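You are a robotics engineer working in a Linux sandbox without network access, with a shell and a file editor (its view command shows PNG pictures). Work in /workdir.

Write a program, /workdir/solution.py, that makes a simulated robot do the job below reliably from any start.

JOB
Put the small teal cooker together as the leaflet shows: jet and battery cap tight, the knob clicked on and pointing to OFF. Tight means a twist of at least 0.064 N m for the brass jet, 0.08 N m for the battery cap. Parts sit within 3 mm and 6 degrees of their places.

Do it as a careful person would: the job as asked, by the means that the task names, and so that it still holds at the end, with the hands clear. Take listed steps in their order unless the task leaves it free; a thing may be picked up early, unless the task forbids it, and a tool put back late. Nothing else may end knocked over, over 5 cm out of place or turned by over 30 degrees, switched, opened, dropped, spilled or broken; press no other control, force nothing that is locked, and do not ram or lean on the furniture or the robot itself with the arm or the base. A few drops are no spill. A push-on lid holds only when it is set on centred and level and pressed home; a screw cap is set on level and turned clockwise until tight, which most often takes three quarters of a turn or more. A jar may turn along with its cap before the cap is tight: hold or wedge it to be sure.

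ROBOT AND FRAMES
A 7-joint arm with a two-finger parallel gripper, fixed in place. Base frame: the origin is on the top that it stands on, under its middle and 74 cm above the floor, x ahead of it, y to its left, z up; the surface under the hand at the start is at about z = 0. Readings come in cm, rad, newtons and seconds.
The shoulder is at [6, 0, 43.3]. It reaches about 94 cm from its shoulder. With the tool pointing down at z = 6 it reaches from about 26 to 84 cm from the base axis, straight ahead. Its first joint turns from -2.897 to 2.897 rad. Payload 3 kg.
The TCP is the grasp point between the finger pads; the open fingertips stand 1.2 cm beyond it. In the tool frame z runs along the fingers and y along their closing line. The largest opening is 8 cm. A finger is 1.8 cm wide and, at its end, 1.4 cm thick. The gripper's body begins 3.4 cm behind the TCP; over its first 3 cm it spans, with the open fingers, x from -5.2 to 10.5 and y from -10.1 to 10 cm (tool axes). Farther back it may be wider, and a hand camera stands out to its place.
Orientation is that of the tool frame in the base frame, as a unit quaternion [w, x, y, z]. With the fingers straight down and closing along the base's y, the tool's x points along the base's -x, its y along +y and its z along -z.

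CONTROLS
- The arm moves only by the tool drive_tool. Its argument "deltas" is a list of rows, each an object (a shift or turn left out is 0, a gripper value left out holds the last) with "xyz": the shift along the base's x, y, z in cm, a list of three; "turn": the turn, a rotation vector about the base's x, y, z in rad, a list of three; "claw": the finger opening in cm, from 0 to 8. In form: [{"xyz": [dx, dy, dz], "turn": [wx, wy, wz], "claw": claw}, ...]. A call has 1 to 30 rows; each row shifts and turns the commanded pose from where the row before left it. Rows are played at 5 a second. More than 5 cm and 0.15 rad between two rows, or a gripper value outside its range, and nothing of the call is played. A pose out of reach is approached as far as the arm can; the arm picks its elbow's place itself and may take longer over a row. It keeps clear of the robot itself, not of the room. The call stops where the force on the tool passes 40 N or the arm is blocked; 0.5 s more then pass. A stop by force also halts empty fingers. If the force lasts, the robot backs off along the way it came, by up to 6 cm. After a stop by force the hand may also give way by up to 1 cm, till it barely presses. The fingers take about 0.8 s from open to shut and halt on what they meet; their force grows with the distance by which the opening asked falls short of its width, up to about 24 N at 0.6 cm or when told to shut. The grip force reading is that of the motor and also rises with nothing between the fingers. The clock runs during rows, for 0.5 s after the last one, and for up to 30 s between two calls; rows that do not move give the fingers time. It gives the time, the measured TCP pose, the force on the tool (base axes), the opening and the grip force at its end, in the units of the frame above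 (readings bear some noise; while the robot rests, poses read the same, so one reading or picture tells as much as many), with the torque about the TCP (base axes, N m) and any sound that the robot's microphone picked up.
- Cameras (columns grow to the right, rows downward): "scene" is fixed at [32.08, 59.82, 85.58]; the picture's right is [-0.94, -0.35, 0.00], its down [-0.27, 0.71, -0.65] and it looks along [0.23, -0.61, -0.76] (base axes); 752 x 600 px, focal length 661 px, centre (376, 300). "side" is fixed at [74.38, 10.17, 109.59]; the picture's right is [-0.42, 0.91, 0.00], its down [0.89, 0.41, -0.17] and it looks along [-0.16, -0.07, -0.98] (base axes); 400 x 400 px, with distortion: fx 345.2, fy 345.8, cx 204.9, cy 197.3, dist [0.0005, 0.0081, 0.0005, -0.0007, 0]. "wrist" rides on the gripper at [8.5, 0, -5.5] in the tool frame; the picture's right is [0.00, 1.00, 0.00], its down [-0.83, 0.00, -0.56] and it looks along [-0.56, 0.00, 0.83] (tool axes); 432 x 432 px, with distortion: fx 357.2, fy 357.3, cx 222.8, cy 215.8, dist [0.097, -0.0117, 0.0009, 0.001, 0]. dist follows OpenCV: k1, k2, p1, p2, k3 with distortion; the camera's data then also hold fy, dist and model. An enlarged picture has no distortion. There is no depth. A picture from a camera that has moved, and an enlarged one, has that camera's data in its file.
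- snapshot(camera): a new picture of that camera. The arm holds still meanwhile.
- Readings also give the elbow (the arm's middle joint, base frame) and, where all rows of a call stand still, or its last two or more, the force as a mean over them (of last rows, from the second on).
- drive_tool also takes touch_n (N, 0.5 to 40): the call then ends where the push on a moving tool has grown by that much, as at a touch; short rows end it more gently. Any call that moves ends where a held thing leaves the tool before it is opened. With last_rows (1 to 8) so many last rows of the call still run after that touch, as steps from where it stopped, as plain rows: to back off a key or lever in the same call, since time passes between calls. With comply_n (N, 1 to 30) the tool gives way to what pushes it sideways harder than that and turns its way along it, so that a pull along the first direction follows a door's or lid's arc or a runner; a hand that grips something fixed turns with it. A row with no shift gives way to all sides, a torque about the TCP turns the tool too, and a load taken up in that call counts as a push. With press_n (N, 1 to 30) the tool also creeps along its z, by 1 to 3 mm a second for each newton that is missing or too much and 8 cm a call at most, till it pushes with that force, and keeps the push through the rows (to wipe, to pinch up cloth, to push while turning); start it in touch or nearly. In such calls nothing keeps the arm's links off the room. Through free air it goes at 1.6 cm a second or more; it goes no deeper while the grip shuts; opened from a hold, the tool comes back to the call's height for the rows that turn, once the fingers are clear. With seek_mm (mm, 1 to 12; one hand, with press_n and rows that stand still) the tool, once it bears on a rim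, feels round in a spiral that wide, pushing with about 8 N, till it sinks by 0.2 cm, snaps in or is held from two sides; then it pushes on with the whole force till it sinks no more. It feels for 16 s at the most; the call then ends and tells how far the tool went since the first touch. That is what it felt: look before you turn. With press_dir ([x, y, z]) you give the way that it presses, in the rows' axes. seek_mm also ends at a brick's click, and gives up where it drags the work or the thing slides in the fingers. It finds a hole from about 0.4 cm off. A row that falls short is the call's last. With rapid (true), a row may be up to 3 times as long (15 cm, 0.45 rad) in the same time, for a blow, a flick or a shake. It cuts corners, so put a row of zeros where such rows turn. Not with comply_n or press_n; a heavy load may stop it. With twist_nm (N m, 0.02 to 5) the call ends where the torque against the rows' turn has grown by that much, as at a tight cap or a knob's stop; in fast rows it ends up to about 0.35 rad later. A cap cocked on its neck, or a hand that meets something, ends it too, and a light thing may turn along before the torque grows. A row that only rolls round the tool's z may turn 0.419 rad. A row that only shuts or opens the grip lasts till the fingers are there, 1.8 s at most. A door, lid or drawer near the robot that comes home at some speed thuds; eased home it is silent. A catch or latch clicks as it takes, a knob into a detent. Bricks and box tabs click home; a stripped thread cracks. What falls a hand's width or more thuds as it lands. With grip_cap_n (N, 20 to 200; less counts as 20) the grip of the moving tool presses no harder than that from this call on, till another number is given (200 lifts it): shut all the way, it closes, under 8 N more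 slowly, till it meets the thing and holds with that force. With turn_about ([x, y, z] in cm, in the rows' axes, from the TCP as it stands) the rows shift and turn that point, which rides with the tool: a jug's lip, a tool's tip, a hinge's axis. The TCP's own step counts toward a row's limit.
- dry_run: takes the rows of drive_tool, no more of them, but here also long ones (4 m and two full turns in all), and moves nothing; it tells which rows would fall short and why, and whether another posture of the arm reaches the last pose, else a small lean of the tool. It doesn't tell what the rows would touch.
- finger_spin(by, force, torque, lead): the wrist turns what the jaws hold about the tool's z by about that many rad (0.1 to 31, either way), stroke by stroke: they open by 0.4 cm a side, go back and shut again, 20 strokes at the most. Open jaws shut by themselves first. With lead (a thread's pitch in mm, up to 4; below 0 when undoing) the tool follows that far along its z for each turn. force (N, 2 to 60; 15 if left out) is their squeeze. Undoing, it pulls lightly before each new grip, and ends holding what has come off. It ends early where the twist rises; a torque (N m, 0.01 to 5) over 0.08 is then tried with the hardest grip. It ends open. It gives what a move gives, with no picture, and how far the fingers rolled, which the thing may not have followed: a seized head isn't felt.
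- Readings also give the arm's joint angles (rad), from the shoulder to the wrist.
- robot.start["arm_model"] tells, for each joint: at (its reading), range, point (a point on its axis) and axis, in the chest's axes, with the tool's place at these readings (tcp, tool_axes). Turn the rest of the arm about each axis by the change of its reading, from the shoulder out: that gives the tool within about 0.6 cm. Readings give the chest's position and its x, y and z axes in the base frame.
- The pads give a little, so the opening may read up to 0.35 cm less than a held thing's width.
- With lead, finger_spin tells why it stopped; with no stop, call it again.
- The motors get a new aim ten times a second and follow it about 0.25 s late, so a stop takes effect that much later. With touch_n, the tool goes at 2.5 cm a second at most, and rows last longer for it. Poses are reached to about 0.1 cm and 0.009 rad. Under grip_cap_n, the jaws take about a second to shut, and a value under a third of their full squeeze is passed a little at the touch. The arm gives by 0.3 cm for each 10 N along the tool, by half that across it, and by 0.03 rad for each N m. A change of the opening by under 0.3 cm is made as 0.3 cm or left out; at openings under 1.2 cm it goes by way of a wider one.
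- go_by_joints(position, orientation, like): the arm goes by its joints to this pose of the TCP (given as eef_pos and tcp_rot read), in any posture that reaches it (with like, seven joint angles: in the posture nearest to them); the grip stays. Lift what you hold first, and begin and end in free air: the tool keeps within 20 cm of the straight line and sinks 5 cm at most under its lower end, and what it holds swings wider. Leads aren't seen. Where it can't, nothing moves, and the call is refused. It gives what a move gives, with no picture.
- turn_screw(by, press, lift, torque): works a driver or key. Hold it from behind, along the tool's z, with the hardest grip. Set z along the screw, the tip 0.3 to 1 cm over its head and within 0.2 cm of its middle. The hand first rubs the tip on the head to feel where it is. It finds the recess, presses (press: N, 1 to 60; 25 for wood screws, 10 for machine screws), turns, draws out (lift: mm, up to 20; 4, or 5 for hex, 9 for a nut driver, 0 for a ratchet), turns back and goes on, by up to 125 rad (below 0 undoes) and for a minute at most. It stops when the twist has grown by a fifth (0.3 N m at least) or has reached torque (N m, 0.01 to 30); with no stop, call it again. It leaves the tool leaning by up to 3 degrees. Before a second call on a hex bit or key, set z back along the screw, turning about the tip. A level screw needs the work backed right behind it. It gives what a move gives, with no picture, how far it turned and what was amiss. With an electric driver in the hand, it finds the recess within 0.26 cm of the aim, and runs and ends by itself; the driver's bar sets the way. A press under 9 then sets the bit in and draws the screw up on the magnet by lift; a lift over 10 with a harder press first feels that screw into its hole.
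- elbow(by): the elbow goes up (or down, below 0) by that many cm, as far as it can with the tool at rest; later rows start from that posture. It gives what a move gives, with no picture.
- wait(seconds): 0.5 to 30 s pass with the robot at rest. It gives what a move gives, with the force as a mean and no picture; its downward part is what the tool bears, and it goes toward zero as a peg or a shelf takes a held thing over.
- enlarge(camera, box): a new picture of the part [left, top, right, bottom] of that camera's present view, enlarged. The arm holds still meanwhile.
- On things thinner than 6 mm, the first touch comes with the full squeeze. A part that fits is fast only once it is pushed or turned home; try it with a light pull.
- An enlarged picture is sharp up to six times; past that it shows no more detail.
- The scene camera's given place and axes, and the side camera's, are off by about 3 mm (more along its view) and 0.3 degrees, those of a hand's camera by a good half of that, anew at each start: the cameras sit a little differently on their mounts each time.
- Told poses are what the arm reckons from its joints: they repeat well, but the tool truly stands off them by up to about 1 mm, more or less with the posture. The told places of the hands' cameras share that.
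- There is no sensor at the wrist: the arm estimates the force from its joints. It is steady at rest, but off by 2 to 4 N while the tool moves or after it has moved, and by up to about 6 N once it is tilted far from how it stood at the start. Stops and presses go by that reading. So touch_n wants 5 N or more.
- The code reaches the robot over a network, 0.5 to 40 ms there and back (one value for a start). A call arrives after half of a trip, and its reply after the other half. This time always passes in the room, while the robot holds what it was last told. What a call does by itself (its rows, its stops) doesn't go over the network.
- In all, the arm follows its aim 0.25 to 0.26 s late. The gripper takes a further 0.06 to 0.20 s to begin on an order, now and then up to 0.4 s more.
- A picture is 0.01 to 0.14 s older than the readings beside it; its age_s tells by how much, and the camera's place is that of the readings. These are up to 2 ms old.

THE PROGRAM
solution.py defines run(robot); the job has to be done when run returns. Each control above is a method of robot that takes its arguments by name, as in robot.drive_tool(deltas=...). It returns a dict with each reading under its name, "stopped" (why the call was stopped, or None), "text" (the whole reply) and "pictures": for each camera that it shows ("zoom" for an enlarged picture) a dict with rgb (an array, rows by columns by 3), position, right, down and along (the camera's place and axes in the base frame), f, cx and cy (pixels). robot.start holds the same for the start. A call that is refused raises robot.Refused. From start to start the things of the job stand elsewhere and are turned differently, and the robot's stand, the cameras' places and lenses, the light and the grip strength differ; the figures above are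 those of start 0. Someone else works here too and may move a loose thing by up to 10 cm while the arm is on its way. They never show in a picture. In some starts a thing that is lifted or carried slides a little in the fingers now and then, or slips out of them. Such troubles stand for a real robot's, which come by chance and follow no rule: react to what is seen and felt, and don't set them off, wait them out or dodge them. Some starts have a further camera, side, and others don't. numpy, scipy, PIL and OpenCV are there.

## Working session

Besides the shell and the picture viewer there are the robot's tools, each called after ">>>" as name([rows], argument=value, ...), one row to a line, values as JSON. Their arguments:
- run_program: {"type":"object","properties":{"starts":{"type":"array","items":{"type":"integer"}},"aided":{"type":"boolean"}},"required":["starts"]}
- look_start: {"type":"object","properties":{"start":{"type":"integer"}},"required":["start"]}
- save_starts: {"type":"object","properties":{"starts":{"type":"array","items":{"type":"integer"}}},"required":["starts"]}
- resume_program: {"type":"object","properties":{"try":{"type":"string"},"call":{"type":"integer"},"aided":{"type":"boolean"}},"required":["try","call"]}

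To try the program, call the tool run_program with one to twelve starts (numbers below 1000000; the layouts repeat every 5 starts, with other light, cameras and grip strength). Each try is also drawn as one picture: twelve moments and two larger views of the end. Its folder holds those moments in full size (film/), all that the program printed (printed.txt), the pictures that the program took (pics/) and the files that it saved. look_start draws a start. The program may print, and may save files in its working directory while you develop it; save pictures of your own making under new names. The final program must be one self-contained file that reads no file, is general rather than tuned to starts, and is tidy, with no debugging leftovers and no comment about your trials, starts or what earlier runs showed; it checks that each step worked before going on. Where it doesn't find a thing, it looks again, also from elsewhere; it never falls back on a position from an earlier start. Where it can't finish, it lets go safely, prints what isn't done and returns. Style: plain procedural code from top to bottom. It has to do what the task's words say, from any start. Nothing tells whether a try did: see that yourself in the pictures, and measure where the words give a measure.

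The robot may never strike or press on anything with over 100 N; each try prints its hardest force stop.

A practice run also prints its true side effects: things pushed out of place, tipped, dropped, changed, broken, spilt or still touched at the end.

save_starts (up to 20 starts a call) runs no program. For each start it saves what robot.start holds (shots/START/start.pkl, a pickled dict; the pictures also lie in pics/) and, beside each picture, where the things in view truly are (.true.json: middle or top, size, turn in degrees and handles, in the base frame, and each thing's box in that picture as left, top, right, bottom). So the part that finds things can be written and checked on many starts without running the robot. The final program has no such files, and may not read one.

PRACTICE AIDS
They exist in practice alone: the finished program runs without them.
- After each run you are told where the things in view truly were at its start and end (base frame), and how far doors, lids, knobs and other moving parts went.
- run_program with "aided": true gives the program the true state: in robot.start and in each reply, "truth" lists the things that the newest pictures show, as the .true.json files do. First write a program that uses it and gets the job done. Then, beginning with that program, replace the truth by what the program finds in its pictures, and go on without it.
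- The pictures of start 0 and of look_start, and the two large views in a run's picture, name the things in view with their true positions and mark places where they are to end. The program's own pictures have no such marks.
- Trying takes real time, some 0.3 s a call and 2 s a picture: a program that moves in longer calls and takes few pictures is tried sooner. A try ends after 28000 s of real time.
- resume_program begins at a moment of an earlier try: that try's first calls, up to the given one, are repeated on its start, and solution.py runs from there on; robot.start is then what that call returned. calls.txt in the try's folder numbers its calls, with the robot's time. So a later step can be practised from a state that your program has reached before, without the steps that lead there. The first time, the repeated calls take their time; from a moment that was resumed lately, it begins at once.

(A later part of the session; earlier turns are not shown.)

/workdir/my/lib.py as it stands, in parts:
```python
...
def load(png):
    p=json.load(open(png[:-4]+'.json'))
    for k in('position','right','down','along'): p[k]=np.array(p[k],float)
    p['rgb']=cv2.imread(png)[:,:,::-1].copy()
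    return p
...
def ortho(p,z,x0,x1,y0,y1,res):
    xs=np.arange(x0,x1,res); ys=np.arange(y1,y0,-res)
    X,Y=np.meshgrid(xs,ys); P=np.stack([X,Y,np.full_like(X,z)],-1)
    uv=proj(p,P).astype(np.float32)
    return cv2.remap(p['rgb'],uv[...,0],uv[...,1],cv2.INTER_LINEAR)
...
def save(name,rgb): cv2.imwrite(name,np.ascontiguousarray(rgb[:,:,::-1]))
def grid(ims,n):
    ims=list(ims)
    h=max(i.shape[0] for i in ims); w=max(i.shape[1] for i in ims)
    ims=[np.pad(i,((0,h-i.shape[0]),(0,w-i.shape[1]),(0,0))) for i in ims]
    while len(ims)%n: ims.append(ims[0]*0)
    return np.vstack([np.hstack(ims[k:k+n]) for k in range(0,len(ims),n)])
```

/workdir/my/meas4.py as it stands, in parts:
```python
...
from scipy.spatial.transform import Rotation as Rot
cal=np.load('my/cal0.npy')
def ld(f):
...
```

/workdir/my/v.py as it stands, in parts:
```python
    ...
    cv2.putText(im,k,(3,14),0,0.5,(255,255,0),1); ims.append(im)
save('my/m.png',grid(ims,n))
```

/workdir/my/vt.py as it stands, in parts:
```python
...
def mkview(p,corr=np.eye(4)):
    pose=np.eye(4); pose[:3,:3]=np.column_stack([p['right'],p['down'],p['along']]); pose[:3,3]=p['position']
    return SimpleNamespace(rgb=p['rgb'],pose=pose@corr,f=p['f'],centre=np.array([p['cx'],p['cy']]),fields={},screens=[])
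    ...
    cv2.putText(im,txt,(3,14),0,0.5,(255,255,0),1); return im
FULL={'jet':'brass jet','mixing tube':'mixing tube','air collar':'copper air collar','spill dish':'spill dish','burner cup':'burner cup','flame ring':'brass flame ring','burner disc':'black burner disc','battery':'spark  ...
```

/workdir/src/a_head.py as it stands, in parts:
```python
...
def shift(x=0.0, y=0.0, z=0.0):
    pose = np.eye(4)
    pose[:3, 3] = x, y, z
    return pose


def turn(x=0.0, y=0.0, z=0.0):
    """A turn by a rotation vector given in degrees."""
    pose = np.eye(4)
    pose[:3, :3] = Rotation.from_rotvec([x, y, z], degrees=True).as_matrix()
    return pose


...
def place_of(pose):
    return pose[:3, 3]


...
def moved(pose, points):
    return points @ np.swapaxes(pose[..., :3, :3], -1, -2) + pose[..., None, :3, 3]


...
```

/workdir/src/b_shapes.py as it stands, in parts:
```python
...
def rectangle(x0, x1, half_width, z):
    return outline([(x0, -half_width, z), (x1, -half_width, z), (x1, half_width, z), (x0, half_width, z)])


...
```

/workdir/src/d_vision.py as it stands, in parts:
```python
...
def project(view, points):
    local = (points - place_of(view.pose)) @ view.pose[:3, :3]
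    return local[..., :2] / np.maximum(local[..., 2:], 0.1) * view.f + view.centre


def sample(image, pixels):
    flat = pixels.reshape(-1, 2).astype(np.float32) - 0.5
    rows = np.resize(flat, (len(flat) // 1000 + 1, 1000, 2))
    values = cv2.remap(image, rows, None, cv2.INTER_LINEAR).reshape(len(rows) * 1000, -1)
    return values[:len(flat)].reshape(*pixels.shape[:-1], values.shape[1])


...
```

View /workdir/my/m_side.png

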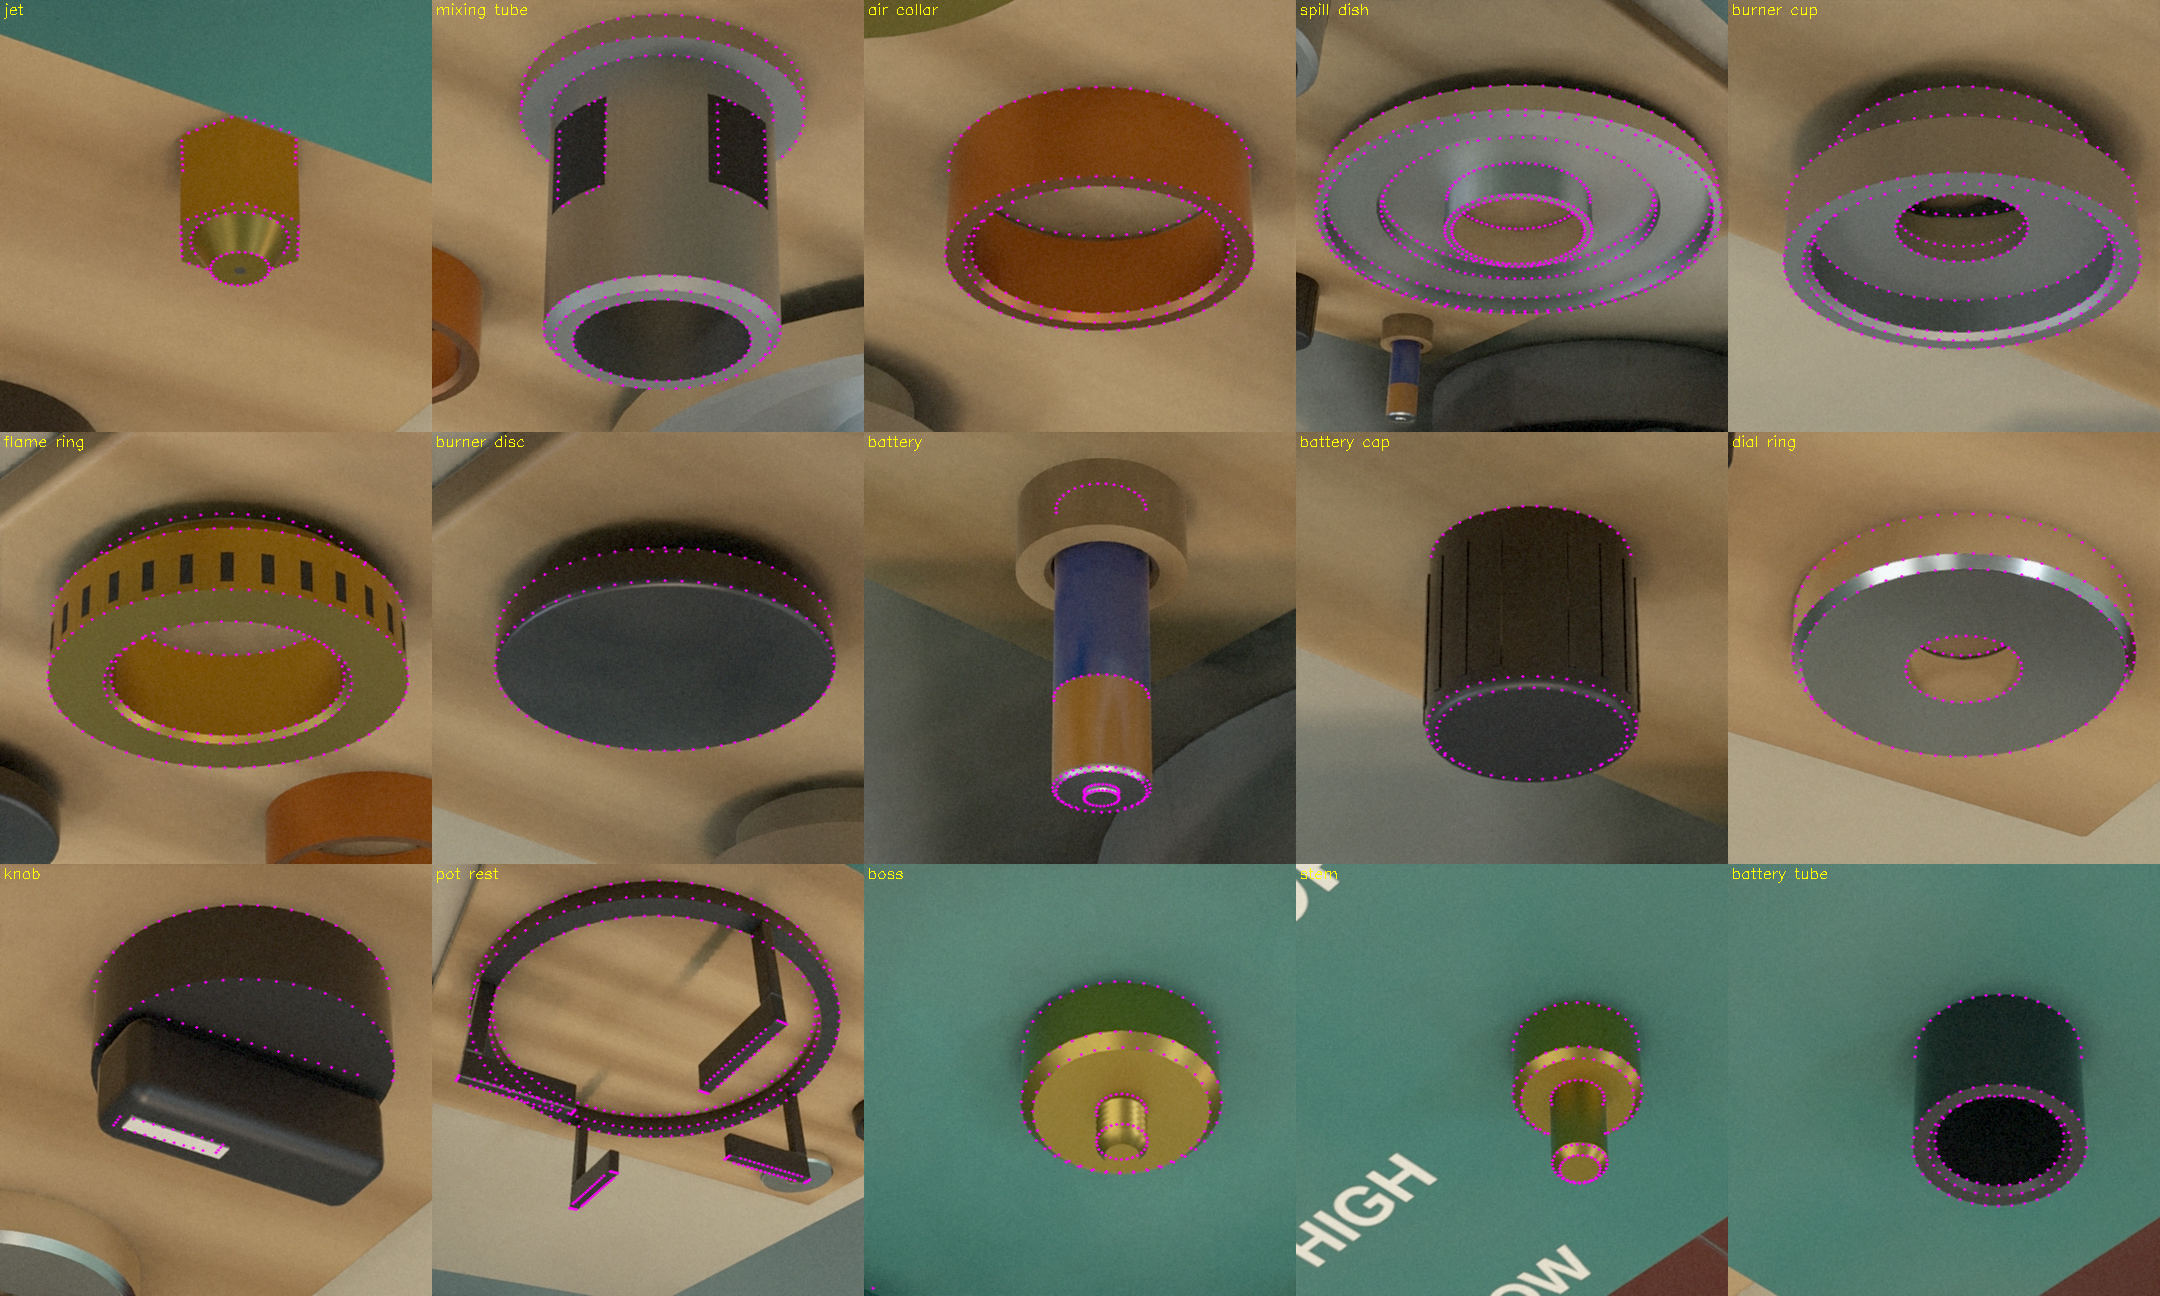

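```bash
cd /workdir; cat > my/t.py <<'E'
exec(open('/workdir/my/vt.py').read())
c=np.load('my/cal0.npy'); print(c*1000)
def V(k):
    p=pickle.load(open(sorted(glob.glob(f'runs/00[56]_start0/{k}.pkl'))[-1],'rb')); q=dict(p); R=p['R']; M=R@Rotation.from_rotvec(c[3:]).as_matrix()@R.T
    q['position']=p['position']+R@c[:3]
    for a in('right','down','along'): q[a]=M@p[a]
    return mkview(q)
def plane(v,pose,fn,a,b,res=0.01):
    A,B=np.meshgrid(np.arange(*a,res),np.arange(b[1],b[0],-res)); P=moved(pose,fn(A,B).reshape(-1,3))
    im=sample(v.rgb,project(v,P)).reshape(*A.shape,3); im=(255*(im/255.)**0.6).astype(np.uint8)
    for t in np.arange(np.ceil(a[0]*2)/2,a[1],.5): x=int((t-a[0])/res); cv2.line(im,(x,0),(x,12),(255,255,0),1); cv2.putText(im,'%g'%t,(x+2,22),0,0.35,(255,255,0))
    for t in np.arange(np.ceil(b[0]*2)/2,b[1],.5): y=int((b[1]-t)/res); cv2.line(im,(0,y),(12,y),(255,255,0),1); cv2.putText(im,'%g'%t,(14,y+4),0,0.35,(255,255,0))
    return im
ims=[]
for k in('knob_top','knob_side'):
    v=V(k); p,s=fit(v,'knob',shift(76.9,-19.6,1)@turn(z=225),[.5,.5,.02,.01,.01,0.01]); print(place_of(p),s)
    ims.append(plane(v,p,lambda A,B:np.dstack([A,B,0*A+2.62]),(-2.4,2.4),(-1.2,1.2)))
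v=V('tube_side'); p,s=fit(v,'mixing tube',shift(39.9,11.6,1)@turn(z=138),[.5,.5,.02,.01,.01,0.01]); print(place_of(p),s)
a0=np.arctan2(*(moved(np.linalg.inv(p),place_of(v.pose)[None])[0][1::-1])); a0=np.round(a0/(np.pi/4))*np.pi/4; print(np.degrees(a0))
ims.append(plane(v,p,lambda A,B:np.dstack([1.7*np.cos(A/1.7+a0),1.7*np.sin(A/1.7+a0),B]),(-2.4,2.4),(0.4,2.8)))
for k,n,g,a,b in(('boss_side2','boss',shift(48.62,-9.63,4),(-1.5,1.5),(0,2.4)),('cap_side','battery cap',shift(20,16,1),(-2.4,2.4),(1.5,3.9)),('disc_side','burner disc',shift(35,25.9,1),(0,3.2),(0,2.4))):
    v=V(k); p,s=fit(v,n,g,[.5,.5,.02,.01,.01,0.01]); print(place_of(p),s); d=np.cross(place_of(p)-place_of(v.pose),[0,0,1]); d/=np.linalg.norm(d)
    ims.append(plane(v,shift(*place_of(p)),lambda A,B:np.dstack([A*d[0],A*d[1],B]),a,b))
save('my/m.png',grid(ims,3))
E
python3 my/t.py
```

```text
[ -58.24 -193.29   22.99    0.45   -0.24    0.8 ]
[ 76.93 -19.5    1.  ] 0.6257382048806099
[ 76.87 -19.53   1.  ] 0.4120451240841355
[39.9  11.63  1.  ] 0.561914220512524
-135.0
[48.69 -9.6   4.  ] 0.4956871648676113
[20.03 16.05  1.  ] 0.42318228122378443
[35.06 26.    1.  ] 0.5912284877964636
```

View /workdir/my/m.png

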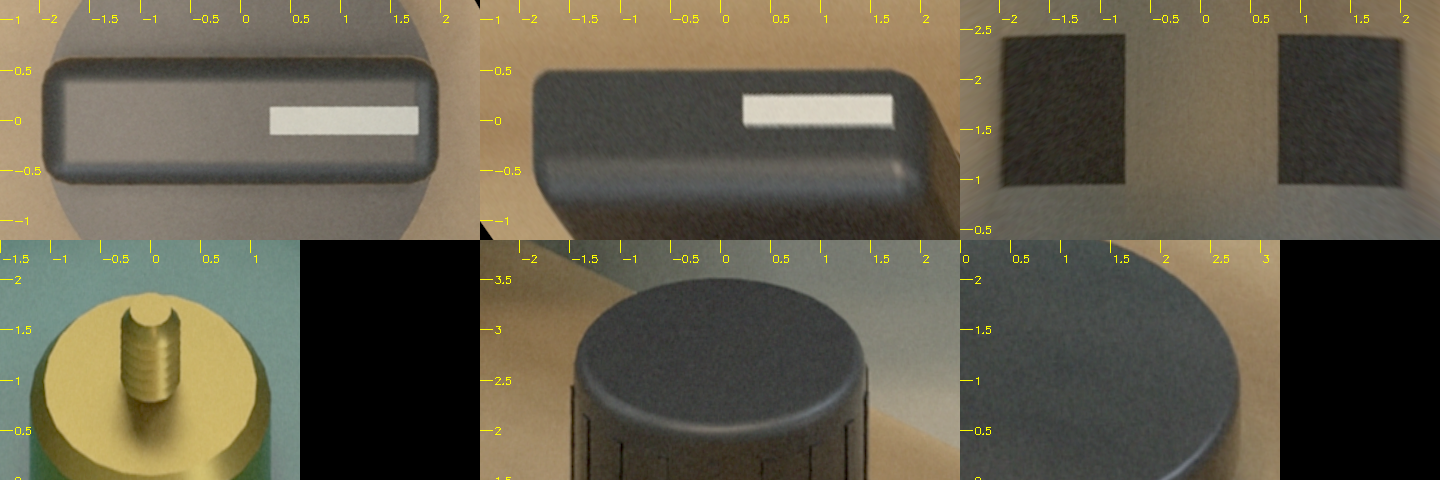

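```bash
cd /workdir; grep -ho "stopped[^;]*; the commanded pose now.*" runs/01[2-8]*/log.txt | sort | uniq | head -3; grep -ho "out of reach.*" runs/*/log.txt | head -2; grep -h "heard" runs/*/log.txt | sed 's/.*heard/heard/' | sort | uniq -c; python3 - <<'E'
import pickle,numpy as np,sys
sys.path.insert(0,'my'); from lib import *
for i in range(0,20):
    s=pickle.load(open(f'shots/{i}/start.pkl','rb')); p=s['pictures']
    print(i,s['chest position'],s['eef_pos'],np.round(s['joint angles'],1),np.round(p['scene']['position']),round(p['scene']['f']),'dist' in p['scene'],p['scene']['rgb'].shape,round(p['wrist']['f']))
ims=[]
for i in range(5):
  for c in ('scene',):
    p=pickle.load(open(f'shots/{i}/start.pkl','rb'))['pictures'][c]; im=ortho(p,10,-20,30,-30,40,0.2).copy()
    cv2.rectangle(im,(0,int((40-21.5)/.2)),(int(34.7/.2),int(52.5/.2)),(255,0,0),1); ims.append(im)
for i in range(5):
    p=pickle.load(open(f'shots/{i}/start.pkl','rb'))['pictures']['side']; im=ortho(p,10,-20,30,-30,40,0.2).copy()
    cv2.rectangle(im,(0,int((40-21.5)/.2)),(int(34.7/.2),int(52.5/.2)),(255,0,0),1); ims.append(im)
save('my/m.png',grid(ims,5))
E
```

```text
stopped in row 11: the force on the tool changed by as much as was asked; the commanded pose now lies on the row's line, as far along as the tool got
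stopped in row 13: the force on the tool changed by as much as was asked; the commanded pose now lies on the row's line, as far along as the tool got
stopped in row 14: the force on the tool changed by as much as was asked; the commanded pose now lies on the row's line, as far along as the tool got
out of reach, approached as far as the arm can: row 4 (row 4: joint 5, 6 at its end (1 is at the shoulder); short by 1.2 cm and 0.035 rad)
out of reach, approached as far as the arm can: row 2 (row 2: joint 5, 6 at its end (1 is at the shoulder); short by 2.5 cm and 0.087 rad); stopped in row 3: the held thing left the tool; the commanded pose is now the measured one
      1 heard: snap
0 [0.01, -0.0, 43.29] [41.03, -25.93, 37.54] [ 0.2 -0.4 -0.8  2.5 -0.3  0.9 -0.4] [32. 60. 86.] 661 False (600, 752, 3) 357
1 [-0.01, 0.02, 43.31] [43.12, -22.3, 32.23] [-0.5 -0.2 -0.   2.6 -0.   0.7 -0.5] [  76. -112.   65.] 705 False (600, 752, 3) 357
2 [-0.0, 0.01, 43.29] [50.84, 21.38, 36.93] [ 0.4 -0.1  0.   2.3  0.   0.9  0.4] [132. -12.  68.] 694 False (600, 752, 3) 357
3 [0.01, 0.01, 43.28] [33.84, -30.6, 35.32] [-0.8 -0.3 -0.   2.6  0.   0.8 -0.8] [57. 72. 79.] 644 False (600, 752, 3) 357
4 [-0.01, -0.01, 43.3] [45.1, -17.83, 37.38] [ 0.1 -0.3 -0.5  2.5 -0.2  0.9 -0.3] [ 82. -71.  95.] 639 False (600, 752, 3) 357
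5 [-0.0, 0.02, 43.29] [48.02, -6.77, 35.53] [-0.  -0.3 -0.1  2.6 -0.   0.8 -0.1] [32. 49. 94.] 620 False (600, 752, 3) 357
6 [0.0, 0.01, 43.3] [-0.39, -41.66, 32.42] [-1.7 -0.2 -0.   2.6 -0.   0.7 -1.7] [80.  6. 90.] 669 False (600, 752, 3) 357
7 [0.01, 0.01, 43.29] [42.06, 24.15, 35.94] [ 0.6 -0.2  0.   2.5  0.   0.8  0.6] [156. -14.  94.] 824 False (600, 752, 3) 357
8 [0.01, 0.01, 43.29] [44.65, -18.96, 36.4] [ 0.1 -0.3 -0.6  2.5 -0.2  0.9 -0.3] [24. 60. 84.] 652 False (600, 752, 3) 357
9 [0.01, 0.01, 43.31] [38.97, -28.86, 31.33] [-0.7 -0.1 -0.   2.6 -0.   0.7 -0.7] [  65. -115.   67.] 688 False (600, 752, 3) 357
10 [0.0, -0.0, 43.3] [51.66, 21.61, 32.42] [0.4 0.  0.  2.3 0.  0.8 0.4] [126. -35.  69.] 666 False (600, 752, 3) 357
11 [-0.02, 0.01, 43.3] [8.72, -48.24, 36.4] [-1.5 -0.1 -0.   2.4 -0.   0.9 -1.5] [113.  41.  84.] 824 False (600, 752, 3) 357
12 [-0.0, 0.01, 43.31] [42.92, -19.55, 30.81] [-0.5 -0.2 -0.   2.6  0.   0.7 -0.5] [53. 52. 95.] 589 False (600, 752, 3) 357
13 [0.01, -0.01, 43.27] [49.13, -4.85, 30.91] [ 0.3 -0.2 -0.4  2.6 -0.1  0.7 -0. ] [147. -41. 102.] 824 False (600, 752, 3) 357
14 [0.0, -0.01, 43.3] [10.0, -40.2, 29.29] [-1.5 -0.2 -0.   2.7  0.   0.6 -1.5] [62. 66. 92.] 824 False (600, 752, 3) 357
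15 [-0.0, 0.02, 43.31] [52.29, -3.85, 34.84] [ 0.1 -0.1 -0.2  2.5 -0.   0.8 -0.1] [46. 61. 88.] 648 False (600, 752, 3) 357
16 [-0.01, 0.01, 43.3] [41.76, -18.75, 37.38] [-0.1 -0.4 -0.4  2.6 -0.2  0.9 -0.3] [ 61. -99.  88.] 619 False (600, 752, 3) 357
17 [0.02, 0.0, 43.31] [46.71, 12.99, 29.36] [ 0.7 -0.1 -0.4  2.6 -0.1  0.6  0.4] [123. -39.  67.] 660 False (600, 752, 3) 357
18 [0.0, -0.0, 43.29] [42.85, 36.02, 32.92] [0.8 0.  0.  2.3 0.  0.8 0.8] [124. -17.  82.] 638 False (600, 752, 3) 357
19 [0.01, -0.01, 43.3] [11.71, -40.62, 30.6] [-1.4 -0.2 -0.   2.7 -0.   0.7 -1.4] [ 86. -90.  81.] 692 False (600, 752, 3) 357
```

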